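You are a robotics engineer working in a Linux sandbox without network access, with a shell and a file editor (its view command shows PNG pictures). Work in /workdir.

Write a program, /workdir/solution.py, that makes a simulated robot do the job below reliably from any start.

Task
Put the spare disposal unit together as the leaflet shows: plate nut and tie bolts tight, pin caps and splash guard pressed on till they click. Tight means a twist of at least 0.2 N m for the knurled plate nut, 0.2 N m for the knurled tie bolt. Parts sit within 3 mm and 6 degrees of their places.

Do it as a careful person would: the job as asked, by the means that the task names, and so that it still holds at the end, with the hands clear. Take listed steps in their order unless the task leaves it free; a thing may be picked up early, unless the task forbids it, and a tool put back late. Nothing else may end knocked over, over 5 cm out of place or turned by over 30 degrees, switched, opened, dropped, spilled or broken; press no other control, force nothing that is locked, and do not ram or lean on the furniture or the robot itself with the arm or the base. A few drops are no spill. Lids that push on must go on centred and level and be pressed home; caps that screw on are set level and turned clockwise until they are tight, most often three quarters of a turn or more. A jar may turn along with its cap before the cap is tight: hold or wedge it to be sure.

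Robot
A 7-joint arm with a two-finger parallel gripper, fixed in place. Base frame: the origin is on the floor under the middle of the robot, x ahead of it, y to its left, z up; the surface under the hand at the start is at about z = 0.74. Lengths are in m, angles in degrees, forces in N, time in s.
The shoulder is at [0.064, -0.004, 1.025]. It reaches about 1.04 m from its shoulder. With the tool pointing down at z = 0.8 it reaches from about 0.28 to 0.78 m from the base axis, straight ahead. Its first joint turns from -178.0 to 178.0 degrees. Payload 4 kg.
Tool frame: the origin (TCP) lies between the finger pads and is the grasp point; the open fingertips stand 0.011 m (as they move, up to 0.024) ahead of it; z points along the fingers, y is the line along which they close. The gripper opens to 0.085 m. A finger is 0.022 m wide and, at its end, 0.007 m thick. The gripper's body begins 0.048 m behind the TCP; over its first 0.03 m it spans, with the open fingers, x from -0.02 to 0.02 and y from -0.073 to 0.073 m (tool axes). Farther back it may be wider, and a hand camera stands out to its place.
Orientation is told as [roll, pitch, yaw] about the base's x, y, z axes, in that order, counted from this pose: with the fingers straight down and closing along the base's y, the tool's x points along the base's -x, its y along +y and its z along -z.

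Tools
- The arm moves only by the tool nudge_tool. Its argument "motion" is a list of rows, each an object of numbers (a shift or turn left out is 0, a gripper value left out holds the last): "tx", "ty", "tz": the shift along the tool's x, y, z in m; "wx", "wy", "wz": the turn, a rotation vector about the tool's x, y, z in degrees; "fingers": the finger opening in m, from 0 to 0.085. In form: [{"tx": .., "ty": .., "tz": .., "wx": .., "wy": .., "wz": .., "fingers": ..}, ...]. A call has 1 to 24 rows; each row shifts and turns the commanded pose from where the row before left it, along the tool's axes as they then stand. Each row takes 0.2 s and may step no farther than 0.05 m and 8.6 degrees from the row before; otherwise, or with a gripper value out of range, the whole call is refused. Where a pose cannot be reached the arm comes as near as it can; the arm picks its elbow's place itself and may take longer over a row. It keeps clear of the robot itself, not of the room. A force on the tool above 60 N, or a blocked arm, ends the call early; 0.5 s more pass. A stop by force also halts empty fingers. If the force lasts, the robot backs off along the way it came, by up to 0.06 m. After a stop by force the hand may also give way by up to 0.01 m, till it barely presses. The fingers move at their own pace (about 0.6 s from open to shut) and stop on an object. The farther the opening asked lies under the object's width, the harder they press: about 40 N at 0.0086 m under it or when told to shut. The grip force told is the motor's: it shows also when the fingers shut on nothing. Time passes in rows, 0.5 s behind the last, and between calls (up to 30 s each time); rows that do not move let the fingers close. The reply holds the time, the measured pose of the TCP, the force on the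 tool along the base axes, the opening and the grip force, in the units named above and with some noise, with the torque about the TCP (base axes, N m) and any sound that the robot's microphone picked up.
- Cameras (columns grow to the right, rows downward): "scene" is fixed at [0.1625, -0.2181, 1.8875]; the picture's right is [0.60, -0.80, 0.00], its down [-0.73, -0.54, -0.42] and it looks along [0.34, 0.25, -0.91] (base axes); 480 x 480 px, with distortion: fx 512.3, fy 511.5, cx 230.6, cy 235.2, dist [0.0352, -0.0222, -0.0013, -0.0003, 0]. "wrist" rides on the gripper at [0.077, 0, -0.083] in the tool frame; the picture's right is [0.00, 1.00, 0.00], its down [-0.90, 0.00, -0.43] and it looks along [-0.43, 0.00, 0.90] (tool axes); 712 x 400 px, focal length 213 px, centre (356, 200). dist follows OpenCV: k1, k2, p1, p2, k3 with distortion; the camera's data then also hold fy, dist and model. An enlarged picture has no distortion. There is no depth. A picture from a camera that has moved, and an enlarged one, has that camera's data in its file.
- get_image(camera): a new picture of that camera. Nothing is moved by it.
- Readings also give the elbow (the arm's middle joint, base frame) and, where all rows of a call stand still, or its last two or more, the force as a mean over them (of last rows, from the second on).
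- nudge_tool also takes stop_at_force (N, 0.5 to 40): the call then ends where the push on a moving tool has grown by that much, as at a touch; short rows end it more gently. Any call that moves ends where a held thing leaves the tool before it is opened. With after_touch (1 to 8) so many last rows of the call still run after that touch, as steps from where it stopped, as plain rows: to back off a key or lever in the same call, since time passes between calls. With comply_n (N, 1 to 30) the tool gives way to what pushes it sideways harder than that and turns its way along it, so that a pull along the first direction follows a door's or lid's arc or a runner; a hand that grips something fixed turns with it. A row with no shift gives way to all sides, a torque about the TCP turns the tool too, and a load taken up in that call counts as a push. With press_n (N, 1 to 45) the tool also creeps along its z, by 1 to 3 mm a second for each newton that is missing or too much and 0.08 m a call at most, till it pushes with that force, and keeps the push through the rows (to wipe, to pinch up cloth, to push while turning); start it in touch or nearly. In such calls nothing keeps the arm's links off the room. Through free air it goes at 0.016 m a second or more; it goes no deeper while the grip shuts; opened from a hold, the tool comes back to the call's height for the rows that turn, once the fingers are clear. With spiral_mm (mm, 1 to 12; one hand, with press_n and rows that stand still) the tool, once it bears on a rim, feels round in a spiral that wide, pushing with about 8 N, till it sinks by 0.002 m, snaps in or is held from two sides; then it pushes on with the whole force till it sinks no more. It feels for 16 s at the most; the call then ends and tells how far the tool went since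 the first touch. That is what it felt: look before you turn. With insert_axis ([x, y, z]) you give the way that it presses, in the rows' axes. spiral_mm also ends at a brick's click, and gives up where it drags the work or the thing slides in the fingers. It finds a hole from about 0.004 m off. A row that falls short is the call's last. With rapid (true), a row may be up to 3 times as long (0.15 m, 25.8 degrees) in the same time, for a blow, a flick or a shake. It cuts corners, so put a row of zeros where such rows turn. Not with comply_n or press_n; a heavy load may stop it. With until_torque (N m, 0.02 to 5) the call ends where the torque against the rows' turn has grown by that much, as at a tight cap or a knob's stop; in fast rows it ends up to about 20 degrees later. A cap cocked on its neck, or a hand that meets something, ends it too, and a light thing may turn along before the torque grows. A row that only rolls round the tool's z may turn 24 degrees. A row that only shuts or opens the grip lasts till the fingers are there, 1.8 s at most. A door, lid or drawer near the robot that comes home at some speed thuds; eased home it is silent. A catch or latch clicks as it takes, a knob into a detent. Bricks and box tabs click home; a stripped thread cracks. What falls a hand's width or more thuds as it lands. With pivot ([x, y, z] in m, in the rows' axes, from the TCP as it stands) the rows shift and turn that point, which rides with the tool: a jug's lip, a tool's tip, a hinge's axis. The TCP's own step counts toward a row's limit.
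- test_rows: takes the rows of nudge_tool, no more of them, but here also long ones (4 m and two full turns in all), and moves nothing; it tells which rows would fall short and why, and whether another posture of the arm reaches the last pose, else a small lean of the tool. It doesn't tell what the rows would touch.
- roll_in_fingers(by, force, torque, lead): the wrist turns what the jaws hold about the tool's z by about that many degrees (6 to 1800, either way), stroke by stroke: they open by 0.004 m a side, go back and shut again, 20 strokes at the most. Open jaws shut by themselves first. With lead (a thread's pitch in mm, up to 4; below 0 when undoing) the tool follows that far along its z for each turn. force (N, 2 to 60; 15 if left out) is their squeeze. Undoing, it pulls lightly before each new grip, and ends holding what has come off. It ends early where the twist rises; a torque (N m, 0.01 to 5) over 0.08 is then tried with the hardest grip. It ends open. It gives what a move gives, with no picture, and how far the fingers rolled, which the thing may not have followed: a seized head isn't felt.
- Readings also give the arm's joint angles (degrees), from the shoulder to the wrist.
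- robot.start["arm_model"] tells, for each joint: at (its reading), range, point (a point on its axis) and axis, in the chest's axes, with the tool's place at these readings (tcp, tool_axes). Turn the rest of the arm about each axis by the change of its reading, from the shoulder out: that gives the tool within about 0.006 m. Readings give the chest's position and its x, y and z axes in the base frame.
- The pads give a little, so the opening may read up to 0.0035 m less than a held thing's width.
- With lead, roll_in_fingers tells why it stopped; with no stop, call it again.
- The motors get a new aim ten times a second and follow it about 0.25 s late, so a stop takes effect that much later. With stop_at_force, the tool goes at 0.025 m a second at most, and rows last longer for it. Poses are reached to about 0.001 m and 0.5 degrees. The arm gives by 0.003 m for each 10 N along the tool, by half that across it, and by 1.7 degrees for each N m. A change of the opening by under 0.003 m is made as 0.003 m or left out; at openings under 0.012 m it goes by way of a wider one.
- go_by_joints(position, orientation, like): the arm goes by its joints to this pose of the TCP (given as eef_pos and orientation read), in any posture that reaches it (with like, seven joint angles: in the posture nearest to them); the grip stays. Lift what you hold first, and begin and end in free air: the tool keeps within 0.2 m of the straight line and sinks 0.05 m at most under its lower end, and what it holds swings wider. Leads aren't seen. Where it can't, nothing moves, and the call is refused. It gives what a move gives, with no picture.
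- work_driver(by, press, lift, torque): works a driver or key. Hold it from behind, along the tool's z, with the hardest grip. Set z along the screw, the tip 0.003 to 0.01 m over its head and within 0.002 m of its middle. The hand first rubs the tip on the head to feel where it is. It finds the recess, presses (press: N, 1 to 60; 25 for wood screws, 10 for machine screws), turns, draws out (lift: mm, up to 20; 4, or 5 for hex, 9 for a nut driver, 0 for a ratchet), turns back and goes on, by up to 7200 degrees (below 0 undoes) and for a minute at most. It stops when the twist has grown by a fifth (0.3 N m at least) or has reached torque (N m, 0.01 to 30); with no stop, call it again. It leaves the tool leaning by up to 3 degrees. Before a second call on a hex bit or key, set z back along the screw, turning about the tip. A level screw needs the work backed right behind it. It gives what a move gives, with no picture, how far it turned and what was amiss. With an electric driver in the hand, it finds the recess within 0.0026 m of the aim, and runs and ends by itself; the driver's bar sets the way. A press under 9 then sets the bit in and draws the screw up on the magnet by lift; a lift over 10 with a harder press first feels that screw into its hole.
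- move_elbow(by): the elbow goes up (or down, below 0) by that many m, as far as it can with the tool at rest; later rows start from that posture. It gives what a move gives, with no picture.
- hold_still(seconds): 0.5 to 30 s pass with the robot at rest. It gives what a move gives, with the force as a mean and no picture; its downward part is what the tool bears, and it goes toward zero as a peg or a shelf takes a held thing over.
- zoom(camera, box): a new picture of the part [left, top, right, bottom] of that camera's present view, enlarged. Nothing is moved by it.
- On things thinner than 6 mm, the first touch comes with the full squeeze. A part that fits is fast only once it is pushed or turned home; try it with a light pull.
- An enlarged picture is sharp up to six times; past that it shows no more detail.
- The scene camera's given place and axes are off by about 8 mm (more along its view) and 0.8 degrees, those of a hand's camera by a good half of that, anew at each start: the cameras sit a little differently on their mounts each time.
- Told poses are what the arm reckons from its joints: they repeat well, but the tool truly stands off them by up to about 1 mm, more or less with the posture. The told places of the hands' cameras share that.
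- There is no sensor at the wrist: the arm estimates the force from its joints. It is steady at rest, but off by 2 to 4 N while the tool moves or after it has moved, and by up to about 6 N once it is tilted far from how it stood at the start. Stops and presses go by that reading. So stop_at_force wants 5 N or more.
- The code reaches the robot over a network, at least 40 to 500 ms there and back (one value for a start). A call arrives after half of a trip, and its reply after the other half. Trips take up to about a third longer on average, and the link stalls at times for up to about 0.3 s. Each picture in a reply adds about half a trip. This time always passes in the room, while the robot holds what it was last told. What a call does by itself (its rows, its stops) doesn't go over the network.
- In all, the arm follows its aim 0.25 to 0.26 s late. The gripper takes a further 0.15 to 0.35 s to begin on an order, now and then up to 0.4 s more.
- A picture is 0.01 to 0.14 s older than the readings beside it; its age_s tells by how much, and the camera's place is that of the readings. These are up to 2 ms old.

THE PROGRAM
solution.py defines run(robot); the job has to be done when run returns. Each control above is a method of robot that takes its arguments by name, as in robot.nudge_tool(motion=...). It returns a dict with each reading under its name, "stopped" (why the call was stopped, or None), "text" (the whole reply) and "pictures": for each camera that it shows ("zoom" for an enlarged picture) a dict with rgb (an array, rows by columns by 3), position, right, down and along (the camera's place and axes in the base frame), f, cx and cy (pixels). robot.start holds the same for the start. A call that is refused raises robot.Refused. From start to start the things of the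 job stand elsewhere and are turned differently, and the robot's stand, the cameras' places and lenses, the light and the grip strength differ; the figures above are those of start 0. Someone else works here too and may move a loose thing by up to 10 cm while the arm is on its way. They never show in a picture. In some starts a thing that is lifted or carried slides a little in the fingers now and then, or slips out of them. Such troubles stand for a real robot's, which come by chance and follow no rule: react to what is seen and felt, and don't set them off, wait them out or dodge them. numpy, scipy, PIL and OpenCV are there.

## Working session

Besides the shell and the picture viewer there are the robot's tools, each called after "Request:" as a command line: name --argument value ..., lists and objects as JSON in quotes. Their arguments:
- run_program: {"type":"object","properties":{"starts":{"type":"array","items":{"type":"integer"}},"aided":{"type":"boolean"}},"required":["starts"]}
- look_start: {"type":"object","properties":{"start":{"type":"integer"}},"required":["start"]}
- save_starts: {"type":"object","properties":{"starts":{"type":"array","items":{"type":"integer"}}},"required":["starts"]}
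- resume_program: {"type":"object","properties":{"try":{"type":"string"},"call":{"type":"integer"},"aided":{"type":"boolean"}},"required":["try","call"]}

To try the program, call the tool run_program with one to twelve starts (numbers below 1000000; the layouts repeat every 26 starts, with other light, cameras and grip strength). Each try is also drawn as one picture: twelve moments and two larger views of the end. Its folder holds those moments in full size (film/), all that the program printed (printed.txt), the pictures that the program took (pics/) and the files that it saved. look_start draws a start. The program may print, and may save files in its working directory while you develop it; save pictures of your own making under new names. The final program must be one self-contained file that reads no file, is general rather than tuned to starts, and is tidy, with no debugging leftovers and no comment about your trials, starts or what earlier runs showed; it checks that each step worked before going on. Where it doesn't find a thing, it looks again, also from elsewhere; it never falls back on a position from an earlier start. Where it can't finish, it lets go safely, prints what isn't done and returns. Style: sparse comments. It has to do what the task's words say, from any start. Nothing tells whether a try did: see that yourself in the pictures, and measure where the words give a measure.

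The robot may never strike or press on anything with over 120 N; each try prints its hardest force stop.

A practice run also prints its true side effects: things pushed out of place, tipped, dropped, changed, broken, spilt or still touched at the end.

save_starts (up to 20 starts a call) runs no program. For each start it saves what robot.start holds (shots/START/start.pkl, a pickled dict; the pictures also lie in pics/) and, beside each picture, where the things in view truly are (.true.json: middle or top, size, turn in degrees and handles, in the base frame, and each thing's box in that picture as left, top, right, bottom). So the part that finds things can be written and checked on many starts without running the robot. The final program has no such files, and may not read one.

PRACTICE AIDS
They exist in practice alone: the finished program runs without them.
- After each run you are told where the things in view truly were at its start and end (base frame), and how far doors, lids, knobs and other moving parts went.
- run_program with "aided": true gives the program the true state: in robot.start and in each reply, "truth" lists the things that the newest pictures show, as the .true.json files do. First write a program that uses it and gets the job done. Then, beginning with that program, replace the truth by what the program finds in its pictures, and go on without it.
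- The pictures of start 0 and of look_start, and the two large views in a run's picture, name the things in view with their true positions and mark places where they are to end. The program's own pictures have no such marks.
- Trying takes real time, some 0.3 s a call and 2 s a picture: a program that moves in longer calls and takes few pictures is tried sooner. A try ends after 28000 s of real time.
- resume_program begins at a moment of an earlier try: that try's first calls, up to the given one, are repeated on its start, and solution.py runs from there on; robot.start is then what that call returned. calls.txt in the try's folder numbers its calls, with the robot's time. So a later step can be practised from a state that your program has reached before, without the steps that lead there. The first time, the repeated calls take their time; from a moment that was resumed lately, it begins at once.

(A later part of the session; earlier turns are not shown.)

```bash
cd /workdir; cat src/d_find.py src/e_arm.py
```

```text
# ---------------------------------------------------------------- finding things on the table

# Hue, saturation and value ranges.
COLOURS = {
    "red": ((-18, 14), (0.4, 1), (0.18, 1)),
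    "orange": ((15, 36), (0.68, 1), (0.25, 1)),
    "brass": ((36, 62), (0.49, 1), (0.2, 1)),
    "green": ((105, 175), (0.35, 1), (0.1, 1)),
    "black": ((-90, 270), (0, 1), (0, 0.25)),
    "wood": ((20, 52), (0.25, 0.9), (0.15, 1)),
    "steel": ((-90, 270), (0, 0.5), (0.08, 1)),
}
# Colour, height of the face seen from above, period of the turn, and least share of edges seen.
LOOKS = {
    "motor": ("steel", 105, 120, 0.4), "hopper": ("black", 54, 120, 0.53), "block": ("wood", 40, 180, 0.63),
    "guard": ("black", 16, 45, 0.63), "gasket": ("green", 5, 0, 0.58), "ring": ("steel", 35, 15, 0.62),
    "mount": ("steel", 9, 0, 0.68), "plate": ("steel", 4, 180, 0.66), "bolt": ("brass", 12, 360, 0.6),
    "nut": ("brass", 14, 0, 0.62), "seal": ("orange", 7, 0, 0.6), "cap": ("red", 8, 0, 0.45),
    "lug": ("steel", 10, 180, 0.78),
}
BOLT_HEAD = np.array([0.0, 0.0, 81.5])
RACK = 12.0
# The tilts at which a thing can rest; it is laid out at the first.
TILTS = defaultdict(lambda: (0,), bolt=(82.6,), nut=(0, 90, 180), cap=(0, 90, 180), lug=(0, 90), guard=(0, 180))


def coloured(rgb, colour):
    hsv = cv2.cvtColor(rgb.astype(np.float32) / 255, cv2.COLOR_RGB2HSV)
    hsv[..., 0] = wrap(hsv[..., 0] - 90) + 90
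    low, high = np.array(COLOURS[colour]).T
    return ((hsv >= low) & (hsv <= high)).all(-1)


def body_pixels(view, shape, T):
    """Pixels spread over what is seen of a shape."""
    _, uv, _ = view.outline(shape, T)
    if len(uv) < 12:
        return uv[:0]
    grid = np.array(list(itertools.product(*np.linspace(uv.min(0), uv.max(0), 28).T)))
    eye = apply(inv(T), view.camera[:3, 3])
    rays = unit(np.c_[(grid - view.centre) / view.f, np.ones(len(grid))] @ (inv(T) @ view.camera)[:3, :3].T)
    depth = np.linalg.norm(eye - shape.points.mean(0))
    return grid[shape.hides(eye + 3 * depth * rays, eye, -0.5) & ~view.screened(apply(T, eye + depth * rays))]


def colour_share(view, kind, T):
    uv = body_pixels(view, HEAD if kind == "bolt" else SHAPES[kind], T)
    return coloured(sample(view.rgb, uv[None]), LOOKS[kind][0]).mean() if len(uv) > 10 else 0.0


def share_in_view(view, shape, T):
    points = apply(T, shape.points[::3])
    return np.mean(view.covers(view.project(points)) & ~view.screened(points))


def colour_seeds(view, kind, level):
    colour, height = LOOKS[kind][:2]
    mask = cv2.morphologyEx(coloured(view.rgb, colour).astype(np.uint8), cv2.MORPH_CLOSE, np.ones((3, 3)))
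    size = view.f / (view.camera[2, 3] - TABLE) * (5 if kind == "cap" else 9)
    mask = mask.astype(np.float32)
    lumps = cv2.GaussianBlur(mask, (0, 0), 0.8 * size) - cv2.GaussianBlur(mask, (0, 0), 2 * size)
    rows, columns = np.nonzero((lumps == ndimage.maximum_filter(lumps, int(2 * size) + 1)) & (lumps > 0.15))
    order = np.argsort(-lumps[rows, columns])[:30]
    return [(view.on_level([columns[i], rows[i]], level + height)[:2], 0.0) for i in order]


def face_seeds(view, kind, level):
    """Places and turns at which the edges of the kind's upper face show at that level."""
    shape, height, period = SHAPES[kind], *LOOKS[kind][1:3]
    cell = 0.9 if kind == "lug" else 1.5
    w, h = view.rgb.shape[1::-1]
    corners = view.on_level([[0, 0], [w, 0], [0, h], [w, h]], level + height)[:, :2]
    corners = corners.clip(view.camera[:2, 3] - 480, view.camera[:2, 3] + 480)
    x, y = np.meshgrid(*(np.arange(a, b, cell) for a, b in zip(corners.min(0), corners.max(0) + 200 * cell / 100)))
    uv = view.project(np.dstack([x, y, 0 * x + level + height]))
    finer = cell * view.f / (view.camera[2, 3] - level - height)
    field = edge_field(sample(cv2.GaussianBlur(view.tone, (0, 0), 0.4 * finer), uv)) * view.covers(uv)[..., None]
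    field = cv2.GaussianBlur(field, (0, 0), 0.7)
    face = (np.abs(shape.points[:, 2] - height) < 0.7) & (np.abs(shape.tangents[:, 2]) < 0.5)
    half = int(np.linalg.norm(shape.points[face, :2], axis=1).max() / cell) + 2
    best, turns = np.full(x.shape, -1.0, np.float32), np.zeros(x.shape)
    for turn in {"lug": range(0, period, 12), "block": range(0, period, 4)}.get(kind, [0]):
        R = rotz(turn)
        spots = np.round(shape.points[face] @ R.T / cell).astype(int) + half
        kernel = np.zeros((2 * half + 1, 2 * half + 1, 2), np.float32)
        np.add.at(kernel, (spots[:, 1], spots[:, 0]), -doubled(shape.tangents[face] @ R.T) / face.sum())
        score = sum(cv2.filter2D(field[..., i], -1, kernel[..., i], borderType=cv2.BORDER_CONSTANT) for i in (0, 1))
        turns[score > best] = turn
        best = np.maximum(best, score)
    rows, columns = np.nonzero((best == ndimage.maximum_filter(best, 7)) & (best > 0.15))
    order = np.argsort(-best[rows, columns])[:30]
    return [(np.array([x[i, j], y[i, j]]), turns[i, j]) for i, j in zip(rows[order], columns[order])]


def focus(kind, T):
    """The point by which a thing is spotted."""
    return apply(T, BOLT_HEAD if kind == "bolt" else SHAPES[kind].ball[0] * UP)


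def underside(kind, T):
    return T[2, 3] if tilt_of(T) < 0.1 else apply(T, SHAPES[kind].points)[:, 2].min()


def rest(kind, place, turn, tilt, level=TABLE):
    """The pose of a thing that lies on that level, turned and tilted so."""
    T = pose(R=rotz(turn) @ rot([0, tilt, 0]))
    return shifted(T, [*(place[:2] - focus(kind, T)[:2]), level - underside(kind, T)])


def resting_poses(kind, place, turn, tilt, level):
    period = 360 if tilt % 180 else max(LOOKS[kind][2], 1)
    turns = np.arange(-6, 7, 2) if kind in ("lug", "block") else wrap(np.arange(0, period, 3), period)
    return [rest(kind, place, turn + a, tilt, level) for a in turns]


def grounded(view, kind, T, level):
    """T, moved along the line of sight till it lies on that level."""
    ray = focus(kind, T) - view.camera[:3, 3]
    return shifted(T, ray * (level - underside(kind, T)) / ray[2])


def true_up(view, kind, T):
    """Settles what a fit of edges leaves in doubt: the turn of a nearly round part, and where a bolt ends."""
    shape = SHAPES[kind]
    if kind in ("plate", "hopper"):
        turns = range(-90, 90, 2) if kind == "plate" else range(-10, 11)
        turned = scan(view, shape, [T @ pose(R=rotz(turn)) for turn in turns], 0.6, 0.6)
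        fits = [fit([view], shape, P, [0.5, 0.5, 0, 0, 0, 3]) for P in (T, turned)]
        return max(fits, key=lambda P: shown(view, shape, P))
    if kind == "bolt" and shown(view, shape, swung := swung_to_tip(view, T)) > shown(view, shape, T) - 0.12:
        return swung
    return T


def swung_to_tip(view, T):
    """A bolt's pose, swung about its head till the thread ends where it is seen to."""
    head = apply(T, BOLT_HEAD)
    across = unit(np.cross(T[:3, 2], head - view.camera[:3, 3]))
    heights, front = np.linspace(-5, 5, 40), 1.7 * np.cross(T[:3, 2], across) @ T[:3, :3]

    def ending(swing):
        spine = apply(nudged(T, np.r_[0, 0, 0, swing * across], head), np.outer(heights - 0.8, UP) + front)
        uv = view.project(spine[:, None] + np.outer(np.linspace(-3.5, 3.5, 15), across))
        if not view.covers(uv).all() or view.screened(spine[8:]).any():
            return 0.0
        busy = np.log(0.15 + np.linalg.norm(np.diff(sample(view.tone, uv), axis=1), axis=2).mean(1))
        weights = np.sign(heights) * (6 - np.abs(heights))
        return 2 * busy @ weights / np.abs(weights).sum() - 0.01 * abs(swing)

    swing = max(np.arange(-16, 16.1, 0.25), key=ending)
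    return nudged(T, np.r_[0, 0, 0, swing * across], head) if ending(swing) > ending(0) + 1 else T


def settle(view, kind, T, loose=1.0):
    """Fits a thing that rests on something level; a bolt may also lie across something."""
    if kind != "bolt":
        return fit([view], SHAPES[kind], T, [4, 4, 0.5 * loose, 0, 0, 5 if LOOKS[kind][2] else 0])
    T = fit([view], SHAPES[kind], T, [4, 4, 0.5 * loose, 3, 3, 5], pivot=apply(T, BOLT_HEAD))
    if abs(tilt_of(T) - TILTS[kind][0]) > 6:
        return T
    flat = rest(kind, focus(kind, T), bearing(T[:, 2]), TILTS[kind][0])
    flat = fit([view], SHAPES[kind], flat, [4, 4, 0.3, 0, 0, 5], pivot=apply(T, BOLT_HEAD))
    return flat if shown(view, SHAPES[kind], flat) > shown(view, SHAPES[kind], T) - 0.05 else T


def tumbled(view, kind, T):
    """The best fit near T for each side on which the thing may lie."""
    level = TABLE if underside(kind, T) < TABLE + 2.5 else underside(kind, T)
    for tilt in TILTS[kind]:
        poses = resting_poses(kind, focus(kind, T), bearing(T[:, 1]) - 90, tilt, level)[::2]
        best = scan(view, SHAPES[kind], [scan(view, SHAPES[kind], poses, 8, 1)], 1, 0.25)
        yield settle(view, kind, true_up(view, kind, best))


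def leaning(view, kind, T):
    """The best fit near T of a thing that leans on another."""
    shape, level = SHAPES[kind], underside(kind, T)
    for step, span in ((7, 0.3), (2, 0.08), (0.7, 0.03)):
        turns = [np.r_[0, 0, 0, step * x, step * y, 0] for x, y in itertools.product(range(-5, 6), repeat=2)
                 if math.hypot(x, y) < (5.5 if step > 2 else 3.5)]
        poses = [grounded(view, kind, nudged(T, turn, focus(kind, T)), level) for turn in turns]
        T = scan(view, shape, poses, span * shape.ball[1], span * shape.ball[1] / 7)
    return fit([view], shape, T, [3, 3, 3, 5, 5, 3], (8, 6, 4, 3, 2, 2), pivot=focus(kind, T))


def standing(view, T):
    """The best fit near T of a bolt that stands in a hole, where it has some play."""
    shape, pivot = SHAPES["bolt"], apply(T, 17 * UP)
    poses = [nudged(T, np.r_[0, 0, 0, x, y, 0], pivot) for x, y in itertools.product(np.arange(-3.5, 4, 0.5), repeat=2)]
    return fit([view], shape, scan(view, shape, poses, 1, 0.5), [0.5, 0.5, 0.5, 1, 1, 0], pivot=pivot)


def detect(view, kind, shelves=()):
    """Things of this kind on the table or on these other levels, as (evidence, pose), best first."""
    shape, found = SHAPES[kind], []
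    seeds = colour_seeds if kind in ("bolt", "nut", "seal", "cap") else face_seeds
    for level in {TABLE, TABLE + RACK * (kind == "gasket"), *shelves}:
        in_view = ((place, turn) for place, turn in seeds(view, kind, level)
                   if share_in_view(view, HEAD if kind == "bolt" else shape,
                                    rest(kind, place, turn, TILTS[kind][0], level)) > 0.4)
        for place, turn in itertools.islice(in_view, 8 if shape.ball[1] < 46 else 4):
            poses = resting_poses(kind, place, turn, TILTS[kind][0], level)
            if kind != "bolt" and colour_share(view, kind, poses[0]) < 0.25:
                continue
            T = settle(view, kind, scan(view, shape, poses, 6, 1.2), 6.0)
            seen = share_in_view(view, shape, T)
            if seen > 0.55 and colour_share(view, kind, T) > 0.4:
                score = evidence(view, shape, T) * (0.55 + 0.45 * seen) - 0.009 * abs(T[2, 3] - poses[0][2, 3])
                found.append((score, T if kind == "bolt" else grounded(view, kind, T, level)))
    return sorted(found, key=lambda f: -f[0])


def find_rack(view, gasket):
    """The pose of the rack on which the gasket lies."""
    return scan(view, SHAPES["rack"], [pose([*gasket[:2, 3], TABLE], rotz(turn)) for turn in range(0, 180, 2)], 2, 2)


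def find_leaflet(near, scene, work):
    """The leaflet's pose; it stands behind these points of the work and faces the robot."""
    shape = SHAPES["leaflet"]
    best = pose([*work.mean(0)[:2], TABLE], rotz(bearing(work.mean(0)) - 90))
    for views, span, step, turns in (([*near, scene], 400, 12, range(-75, 76, 3)), (near, 60, 4, range(-5, 6))):
        shifts = np.array(list(itertools.product(*[np.arange(-span, span + 1, step)] * 2, [0])))
        fields = [cv2.GaussianBlur(v.field, (0, 0), 0.4 * step * v.f / (v.camera[2, 3] - TABLE)) for v in views]
        tried = [(-math.inf, best)]
        for T in (best @ pose(R=rotz(turn)) for turn in turns):
            free = shifts[shifts @ T[:3, 1] > apply(inv(T), work)[:, 1].max()]
            if not len(free):
                continue
            points, scores = apply(T, shape.points[::3]), np.zeros(len(free))
            for view, field in zip(views, fields):
                along = unit(view.project(points + shape.tangents[::3] @ T[:3, :3].T) - view.project(points))
                uv = view.project(points + free[:, None])
                scores -= ((sample(field, uv) * doubled(along)).sum(2) * view.covers(uv)).sum(1)
            tried.append((scores.max(), shifted(T, free[scores.argmax()])))
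        best = max(tried, key=lambda t: t[0])[1]
    return best


# ---------------------------------------------------------------- the arm

class Trouble(Exception):
    """A step did not work out."""


class Hopeless(Trouble):
    """Trying again would not help."""


def between(A, B, share):
    turn = rotvec(A[:3, :3].T @ B[:3, :3])
    return pose(A[:3, 3] + share * (B[:3, 3] - A[:3, 3]), A[:3, :3] @ rot(share * turn))


def gap(A, B):
    return np.linalg.norm(B[:3, 3] - A[:3, 3]), np.linalg.norm(rotvec(A[:3, :3].T @ B[:3, :3]))


class Arm:
    def __init__(self, robot):
        self.robot, self.reply = robot, robot.start
        self.aim, self.clicks = self.tool, 0
        model = robot.start["arm_model"]
        points = 1000 * (np.array(model["point"] + [model["tcp"]]) + robot.start["chest position"])
        self.shoulder = np.r_[points[0, :2], points[1, 2]]
        self.upper, self.fore, self.hand = (np.linalg.norm(points[i + 2] - points[i]) for i in (1, 3, 5))

    @property
    def tool(self):
        R = Rotation.from_euler("xyz", self.reply["orientation"], degrees=True).as_matrix()
        return pose(1000 * np.array(self.reply["eef_pos"]), R @ DOWN)

    @property
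    def opening(self):
        return 1000 * self.reply["grip_width"]

    def joints(self, T):
        """Joint angles with the elbow up, or None out of reach."""
        wrist = T[:3, 3] - self.hand * T[:3, 2] - self.shoulder
        cosine = (wrist @ wrist - self.upper ** 2 - self.fore ** 2) / (2 * self.upper * self.fore)
        if abs(cosine) > 1:
            return None
        bend = math.acos(cosine)
        lift = math.atan2(math.hypot(*wrist[:2]), wrist[2]) - math.atan2(self.fore * math.sin(bend),
                                                                         self.upper + self.fore * cosine)
        R = (rotz(bearing(wrist)) @ rot([0, math.degrees(lift + bend), 0])).T @ T[:3, :3]
        return np.array([bearing(wrist), math.degrees(lift), 0, math.degrees(bend), -bearing(R[:, 2]), tilt_of(R),
                         wrap(180 - bearing([-R[2, 0], R[2, 1]]))])

    def forward(self, q):
        upper = rotz(q[0]) @ rot([0, q[1], 0])
        fore = upper @ rotz(-q[2]) @ rot([0, q[3], 0])
        R = fore @ rotz(-q[4]) @ rot([0, q[5], 0]) @ rotz(180 - q[6])
        return pose(self.shoulder + self.upper * upper[:, 2] + self.fore * fore[:, 2] + self.hand * R[:, 2], R)

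    def room(self, T):
        """Degrees left before the elbow or the wrist nears its end or a stretched posture."""
        q = self.joints(T)
        if q is None:
            return -99.0
        return min(0.6 * (q[3] - 7), 141 - q[3], 125 - abs(q[4]), q[5] - 12, 113 - q[5])

    def call(self, name, **arguments):
        try:
            self.reply = getattr(self.robot, name)(**arguments)
        except self.robot.Refused as refusal:
            raise Trouble("a move was refused (%s)" % refusal)
        self.clicks += any(sound in str(self.reply.get("heard")) for sound in ("snap", "click"))
        return self.reply

    def rows(self, poses, fingers=None):
        rows, last = [], self.aim
        for T in poses:
            step = inv(last) @ T
            values = np.r_[step[:3, 3] / 1000, rotvec(step[:3, :3])].tolist()
            rows.append(dict(zip(("tx", "ty", "tz", "wx", "wy", "wz"), values)))
            if fingers is not None:
                rows[-1]["fingers"] = float(np.clip(fingers, 0, 85)) / 1000
            last = T
        return rows

    def line(self, goal, stride=45.0, start=None):
        start = self.aim if start is None else start
        length, angle = gap(start, goal)
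        n = int(max(length / stride, angle / 8)) + 1
        return [between(start, goal, (i + 1) / n) for i in range(n)]

    def course(self, start, goal):
        """The joint angles that go() passes on its way from start, which is near the present pose."""
        a, b = np.array(self.reply["joint angles"]), self.joints(goal)
        if self.joints(self.aim) is not None:
            a += wrap(self.joints(start) - self.joints(self.aim))
        return np.linspace(a, b, int(np.abs(b - a) @ [0.8, 0.8, 0.5, 0.6, 0.3, 0.4, 0.1]) + 2)

    def swing(self, start, goal):
        poses = [self.forward(q) for q in self.course(start, goal)[:-1]]
        error = start[:3, 3] - poses[0][:3, 3]
        return [shifted(T, (1 - i / len(poses)) * error) for i, T in enumerate(poses)] + [goal]

    def go(self, goal):
        """Goes by the joints, in stages where the way bends too much for one, and by rows where that is refused."""
        course, way = self.course(self.aim, goal), self.swing(self.aim, goal)
        sag = min(way[0][2, 3], goal[2, 3]) - min(T[2, 3] for T in way)
        stages = np.linspace(0, len(way) - 1, max(len(way) // 70, int(sag / 35)) + 2).astype(int)
        for first, last in itertools.pairwise(stages):
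            angles = Rotation.from_matrix(way[last][:3, :3] @ DOWN).as_euler("xyz", degrees=True)
            try:
                self.call("go_by_joints", position=(way[last][:3, 3] / 1000).tolist(), orientation=angles.tolist(),
                          like=course[last].tolist())
            except Trouble:
                marks = [self.aim, *way[first + 3:last:3], way[last]]
                self.follow([T for a, b in itertools.pairwise(marks) for T in self.line(b, 45, a)])
            else:
                self.arrive(way[last])

    def arrive(self, goal):
        length, angle = gap(goal, self.tool)
        self.aim = self.tool if length > 1.6 or angle > 0.8 else goal
        stopped, force = self.reply["stopped"], np.array(self.reply["force"])
        if stopped and np.linalg.norm(force) > 15:
            self.call("nudge_tool", motion=self.rows(self.line(shifted(self.aim, 20 * unit(force)), 10)))
            self.aim = self.tool
        if stopped or length > 20 or angle > 6:
            raise Trouble("a move fell short (%s)" % (stopped or "out of reach"))

    def follow(self, poses, fingers=None):
        for batch in itertools.batched(poses + poses[-1:], 24):
            self.call("nudge_tool", motion=self.rows(batch, fingers))
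            self.arrive(batch[-1])

    def move(self, goal, stride=30.0, fingers=None):
        """Moves straight through free air."""
        self.follow(self.line(goal, stride), fingers)

    def feel(self, poses, force):
        """Moves till it meets that force; tells whether it did."""
        for batch in itertools.batched(poses, 24):
            if self.call("nudge_tool", motion=self.rows(batch), stop_at_force=force)["stopped"]:
                way = [between(a, b, s) for a, b in zip([self.aim, *batch], batch) for s in np.linspace(0, 1, 20)]
                self.aim = min(way, key=lambda T: gap(T, self.tool)[0])
                return True
            self.aim = batch[-1]
        return False

    def lower(self, goal, stride):
        """Feels its way to the goal and tells how far above it the tool ends."""
        # The force reading jumps at times without a touch, so a stop is put to the test.
        for force in (8, 13):
            if not self.feel(self.line(goal, stride), force) or gap(self.tool, goal)[0] < 1.2:
                break
        return self.tool[2, 3] - goal[2, 3]

    def grip(self, opening):
        self.call("nudge_tool", motion=self.rows([self.aim], opening))


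class HandCamera:
    def __init__(self, arm):
        self.arm = arm
        self.lens = arm.robot.start["pictures"]["wrist"]
        self.correction = np.eye(4)
        self.offsets = []

    def look(self, points=None, box=None, most=6.0):
        """An enlarged picture that holds these points, or that box."""
        tool, size = self.arm.tool, np.array(self.lens["rgb"].shape[1::-1], float)
        if box is None:
            q = apply(inv(tool @ MOUNT @ self.correction), points)
            uv = self.lens["f"] * q[:, :2] / np.maximum(q[:, 2:], 10) + [self.lens["cx"], self.lens["cy"]]
            low, high = uv.min(0).clip(0, size), uv.max(0).clip(0, size)
            half = size / 2 * np.clip(((high - low) / size).max(), 1 / most, 0.85)
            middle = np.clip((low + high) / 2, half, size - half)
            box = np.r_[middle - half, middle + half].tolist()
        picture = dict(self.arm.robot.zoom(camera="wrist", box=box)["pictures"]["zoom"])
        # The camera's place and the tool's are told from origins that lie slightly apart.
        self.offsets.append((tool @ MOUNT)[:3, 3] / 1000 - picture["position"])
        picture["position"] = picture["position"] + np.median(self.offsets, axis=0)
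        tool = camera_pose(picture) @ inv(MOUNT)
        return View(picture, self.correction, tool, [(finger_shape(self.arm.opening), tool, 0.6)])
```

```bash
cd /workdir; cat src/f_bench.py
```

```text
# ---------------------------------------------------------------- what stands where

COUNTS = {"bolt": 3, "cap": 2, "lug": 2}
SHELVES = {"motor": 86, "plate": 4, "rack": 12, "block": 40, "guard": 16, "hopper": 54, "mount": 9}
# Many things look a little like the plain lug, and knurled edges show poorly from near.
LEEWAY = {"lug": -0.15, "nut": 0.05, "bolt": 0.05}
WIDE = [170, 38, 542, 247]
CUBE = np.array(list(itertools.product((-1, 1), repeat=3)))


class Thing:
    def __init__(self, kind, T):
        self.kind, self.shape, self.T = kind, SHAPES[kind], T
        self.on_unit, self.fast = kind == "motor", False

    @property
    def middle(self):
        return apply(self.T, self.shape.ball[0])

    @property
    def points(self):
        return apply(self.T, self.shape.points[::3])

    @property
    def toppled(self):
        return self.kind != "bolt" and tilt_of(self.T) > 45

    @property
    def resting_tilt(self):
        return min(TILTS[self.kind], key=lambda tilt: abs(tilt - tilt_of(self.T)))

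    def clearance(self, balls):
        near = np.linalg.norm(balls[:, :3] - self.middle, axis=1) < balls[:, 3] + self.shape.ball[1] + 40
        if not near.any():
            return 40.0
        return (self.shape.distance(apply(inv(self.T), balls[near, :3])) - balls[near, 3]).min()

    def overlaps(self, other):
        core = self.middle + 0.85 * (self.points - self.middle)
        return max(np.mean(other.shape.distance(apply(inv(other.T), p)) < 1) for p in (core, self.points)) > 0.25


class Bench:
    """The things on the table, how to see them and how to move among them."""

    def __init__(self, robot):
        self.arm = Arm(robot)
        self.camera = HandCamera(self.arm)
        self.scene = View(robot.start["pictures"]["scene"])
        self.things, self.misses, self.mishaps, self.lost = [], [], [], {}
        self.table, self.air, self.area = None, None, None
        self.held, self.grasp, self.width, self.target = None, None, None, None

    def all(self, kind):
        return [t for t in self.things if t.kind == kind]

    def the(self, kind):
        return self.all(kind)[0]

    def missing(self):
        return [kind for kind in LOOKS if len(self.all(kind)) < COUNTS.get(kind, 1)]

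    def forget(self, thing):
        self.things.remove(thing)
        self.lost[thing.kind], self.held = thing.middle, None

    def lose(self, thing, why):
        self.misses.append((thing.kind, thing.T))
        self.forget(thing)
        raise Trouble(why)

    def loose(self, kind, near):
        """The nearest such part that is not yet on the unit."""
        if all(t.on_unit for t in self.all(kind)):
            self.search(kind, self.lost.get(kind))
        return min((t for t in self.all(kind) if not t.on_unit), key=lambda t: apart(t.T, near))

    def free_spots(self, thing):
        """The two roomiest places for a part in the part of the table that is easily reached."""
        radius = 70 if thing.kind == "bolt" else thing.shape.ball[1]
        x, y, w, h = cv2.boundingRect(self.table)
        others, spots = [t for t in self.things if t is not thing], []
        for spot in itertools.product(range(x, x + w, 15), range(y, y + h, 15)):
            if 350 < math.dist(spot, self.arm.shoulder[:2]) < 620:
                ball = np.array([[*spot, TABLE + 10, radius]])
                room = min(cv2.pointPolygonTest(self.table, spot, True) - radius, *(t.clearance(ball) for t in others))
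                spots.append((min(room, 35) - 0.03 * math.dist(spot, thing.middle[:2]), spot))
        best = max(spots)[1]
        return [np.array(best), np.array(max(s for s in spots if math.dist(s[1], best) > 25)[1])]

    # ---- moving

    def clearance(self, tools, opening, but=None):
        """The least gap that the hand, and what it holds, leaves at any of these poses."""
        balls = hand_balls(opening)
        if self.held and self.held is not but:
            load = apply(self.grasp, self.held.shape.points[::4])
            balls = np.vstack([balls, np.c_[load, np.zeros(len(load))]])
        balls = np.vstack([np.c_[apply(T, balls[:, :3]), balls[:, 3]] for T in tools])
        gaps = [t.clearance(balls) for t in self.things if t not in (self.held, but)]
        gaps.append((balls[:, 2] - balls[:, 3] - TABLE)[balls[:, 3] > 5].min())
        return min(gaps)

    def within_reach(self, T, pivot=None):
        """That pose, leant about the pivot or the TCP till the arm reaches it."""
        axis = polar(1, bearing(apply(T, -self.arm.hand * UP) - self.arm.shoulder) + 90)
        poses = (nudged(T, np.r_[0, 0, 0, angle * axis], T[:3, 3] if pivot is None else pivot)
                 for angle in sorted(range(-50, 51), key=abs))
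        return next((leant for leant in poses if self.arm.room(leant) >= 0), T)

    def lift(self, by):
        self.arm.move(self.within_reach(raised(self.arm.aim, by)), 15)

    def travel(self, goal, fingers=None):
        """Goes to a pose in free air, over whatever is in the way."""
        arm = self.arm
        opening = arm.opening if fingers is None else fingers
        least = min(0, self.clearance([arm.aim, goal], opening)) - 2
        levels = np.arange(max(TABLE + 125, min(arm.aim[2, 3], goal[2, 3])), TABLE + 500, 20)
        for wanted, level in itertools.product((22, 6), levels):
            a, b = (self.within_reach(raised(T, max(0, level - T[2, 3]))) for T in (arm.aim, goal))
            if (min(arm.room(a), arm.room(b)) >= 0 and self.clearance(arm.swing(a, b), opening) >= wanted
                    and self.clearance(arm.line(a, 10) + arm.line(goal, 10, b), opening) >= least):
                break
        else:
            raise Trouble("there is no free way for the arm")
        if gap(arm.aim, a)[0] > 1 or fingers is not None and abs(fingers - arm.opening) > 2:
            arm.move(a, fingers=fingers)
        arm.go(b)
        arm.move(goal)

    # ---- looking

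    def screen(self, view, but=None):
        view.screens[1:] = [(t.shape, t.T, 0.4) for t in self.things if t is not but]
        return view

    def look_at(self, thing, margin=6.0, points=None):
        if self.held:
            self.held.T = self.arm.tool @ self.grasp
        points = ((thing.points[::2] if points is None else points)[:, None] + margin * CUBE).reshape(-1, 3)
        view = self.camera.look(points, most=2.8 if thing.kind == "nut" else 6.0)
        if self.held:
            self.held.T = view.tool @ self.grasp
        return self.screen(view, thing)

    def look_down(self, place, height):
        """A wide view from above that place, or from as near as the room is known to be free."""
        while self.air is not None and cv2.pointPolygonTest(self.air, place[:2].tolist(), True) < 0:
            place = place + 10 * unit(self.the("motor").middle - place)
        side = math.copysign(90, self.arm.reply["joint angles"][6])
        R = rotz(bearing(place[:2] - self.arm.shoulder[:2]) - side) @ DOWN @ rot([0, 10, 0])
        spot = np.array([*place[:2], TABLE])
        self.travel(self.within_reach(pose(spot + height * UP - R @ MOUNT[:3, 3], R), spot), 85)
        return self.camera.look(box=WIDE)

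    def touches(self, thing):
        balls = np.c_[thing.points, np.zeros(len(thing.points))]
        return any(t.clearance(balls) < 3 for t in self.things if t is not thing)

    def postures(self, view, thing):
        """The fit for each way in which a thing may lie, with a bonus for the likelier ones."""
        kind = thing.kind
        if kind == "bolt" and tilt_of(thing.T) < 20:
            return [(0, standing(view, thing.T))]
        T = settle(view, kind, scan(view, thing.shape, [thing.T], 6, 0.6))
        sides = list(tumbled(view, kind, T))
        fits = [(0.03, settle(view, kind, true_up(view, kind, T))), *((0, T) for T in sides)]
        if kind != "block" and self.touches(thing):
            fits += [(-0.08, leaning(view, kind, T)) for T in sides]
        return fits

    def recognise(self, thing):
        """Looks closely how a loose thing lies, and tells how well the picture bears that out."""
        view, kind, shape = self.look_at(thing, 10), thing.kind, thing.shape
        fits = [(evidence(view, shape, T) * min(1, share_in_view(view, shape, T) / 0.6), bonus, T)
                for bonus, T in self.postures(view, thing)]
        score, _, thing.T = max(fits, key=lambda f: f[0] + f[1])
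        return score + LEEWAY.get(kind, 0) - 0.2 * (colour_share(view, kind, thing.T) < 0.3)

    def confirm(self, thing):
        if self.recognise(thing) < 0.4:
            self.lose(thing, "it is not where it was")

    def borne(self, thing):
        return underside(thing.kind, thing.T) < TABLE + 3 + RACK * (thing.kind == "gasket") or self.touches(thing)

    def plausible(self, thing, clear=False):
        """Whether a thing may be there. One that is clearly seen may lie in or round things of other kinds."""
        return self.borne(thing) and not any(thing.overlaps(t) for t in self.things if t.kind == thing.kind or not clear)

    def add(self, thing, view):
        self.things.append(thing)
        if thing.kind == "gasket" and abs(thing.T[2, 3] - TABLE - RACK) < 4 and not self.touches(thing):
            self.things = [t for t in self.things if t.kind != "rack"]
            self.things.append(Thing("rack", find_rack(self.screen(view), thing.T)))

    def take_stock(self, views, kinds=LOOKS):
        """Adds the missing things that these views show."""
        for kind in (k for k in self.missing() if k in kinds):
            found = [(*f, view) for view in views for f in detect(self.screen(view), kind)]
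            for score, T, view in sorted(found, key=lambda f: -f[0]):
                if score > LOOKS[kind][3] and kind in self.missing() and self.plausible(Thing(kind, T)):
                    self.add(Thing(kind, T), view)

    def arc(self, outward):
        """Places along an arc over the table."""
        middle = self.scene.on_level(self.scene.centre, TABLE) - self.arm.shoulder
        radius = np.clip(np.linalg.norm(middle[:2]), 420, 600) + outward
        way = math.copysign(1, bearing(middle) - bearing(self.arm.aim[:3, 3] - self.arm.shoulder))
        return [self.arm.shoulder + polar(radius, bearing(middle) + way * turn) for turn in range(-60, 61, 20)]

    def sweep(self, outward):
        return [self.look_down(place, 430) for place in self.arc(outward)]

    def candidates(self, view, kind):
        """What may be such a thing in a wide view."""
        shelves = [round(t.T[2, 3]) + SHELVES[t.kind] for t in self.things
                   if t.kind in SHELVES and view.covers(view.project(t.middle))]
        things = [Thing(kind, T) for score, T in detect(view, kind, shelves) if score > 0.38 * LOOKS[kind][3]]
        things = list(filter(self.borne, things))[:3]
        if kind == "bolt":
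            holes = [block.T @ pose((x, 0, 6)) for block in self.all("block") for x in BLOCK_HOLES]
            holes += [self.the("motor").T @ pose(polar(EAR_RADIUS, ear, 102)) for ear in EARS]
            things += [Thing(kind, T) for T in holes if colour_share(view, kind, T) > 0.4]
        return things

    def search(self, kind, near):
        """Looks for a missing thing from above a place, from round it, and then all over the table."""
        motor = self.the("motor")
        places = [] if near is None else [near] + [near + polar(110, a) for a in (0, 120, 240)]
        places += [motor.middle + polar(150, a) for a in range(0, 360, 72)] + self.arc(-110) + self.arc(70)[::-1]
        seen = [(-math.inf, None, None)]
        for place in places:
            view = self.screen(self.look_down(place, 330))
            for thing in self.candidates(view, kind):
                if (score := self.recognise(thing)) > 0.42 and self.plausible(thing, score > 0.68):
                    misses = sum(k == kind and apart(T, thing.T) < 8 for k, T in self.misses)
                    seen.append((score - 0.04 * misses, thing, view))
                if seen[-1][0] > 0.7:
                    break
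            score, thing, view = max(seen, key=lambda s: s[0])
            if score > 0.54:
                break
        if not thing:
            raise Hopeless("it was not found")
        self.add(thing, view)

    def calibrate(self, views):
        """Finds how the hand camera really sits, from views of the motor from all sides."""
        motor = self.the("motor")
        views = [v for v in views if share_in_view(self.screen(v, motor), motor.shape, motor.T) > 0.8]
        facing = bearing(motor.T[:3, 3] - self.arm.shoulder)
        side = math.copysign(1, self.arm.reply["joint angles"][6])
        for turn, lean, height in ((140, 0, 175), (50, 10, 190), (-50, 0, 175), (-140, -10, 200)):
            R = rotz(facing - side * turn) @ DOWN @ rot([0, lean, 0])
            self.travel(self.within_reach(pose(motor.T[:3, 3] + polar(-15, facing, height), R)))
            views.append(self.look_at(motor, 10))
        for span in (24, 3):
            sightings = []
            for view in views:
                poses = [shifted(motor.T, z * view.camera[:3, 2]) for z in range(-span, span + 1, 3)]
                T = scan(view, motor.shape, poses, span, 1.2, view.camera[:3, :2].T)
                sightings.append(fit([view], motor.shape, T, [5, 5, 5, 0.7, 0.7, 1.5], (8, 6, 5, 4, 3, 2, 2),
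                                     pivot=apply(T, 105 * UP)))
            scores = np.array([shown(v, motor.shape, T, 1.5) for v, T in zip(views, sightings)])
            good = np.flatnonzero(scores > 0.75 * scores.max())
            self.camera.correction, motor.T = solve_mount([views[i] for i in good], [sightings[i] for i in good])
            for view in views:
                view.camera = view.told @ self.camera.correction
        motor.T = max((motor.T @ pose(R=rotz(turn)) for turn in (0, 120, 240)),
                      key=lambda T: sum(shown(v, OUTLET, T @ OUTLET_PLACE, 2.5) for v in views))

    def survey(self):
        views = []
        for outward in (0, -110, 80):
            views += self.sweep(outward)
            self.take_stock(views, ["motor"])
            if self.all("motor"):
                break
        else:
            raise Trouble("the motor was not found")
        self.calibrate(views)
        for view in views:
            view.camera = view.told @ self.camera.correction
        self.take_stock(views, ["gasket"])
        work = np.vstack([t.points for t in self.things])
        self.things.append(Thing("leaflet", find_leaflet(views, self.scene, work)))
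        self.take_stock(views)
        for outward in (-130, 60):
            if self.missing():
                self.take_stock(self.sweep(outward))
        self.mark_out()
        while self.missing():
            self.search(self.missing()[0], None)
            self.mark_out()

    def mark_out(self):
        """Outlines the table, the air that the camera may enter, and the area for the wrist."""
        feet = np.vstack([t.points[t.points[:, 2] < TABLE + 30] for t in self.things])
        self.table, self.air, self.area = (cv2.convexHull(np.vstack([feet, *more])[:, :2].astype(np.float32))
                                           for more in ([], self.arc(0), [self.arm.shoulder]))
```

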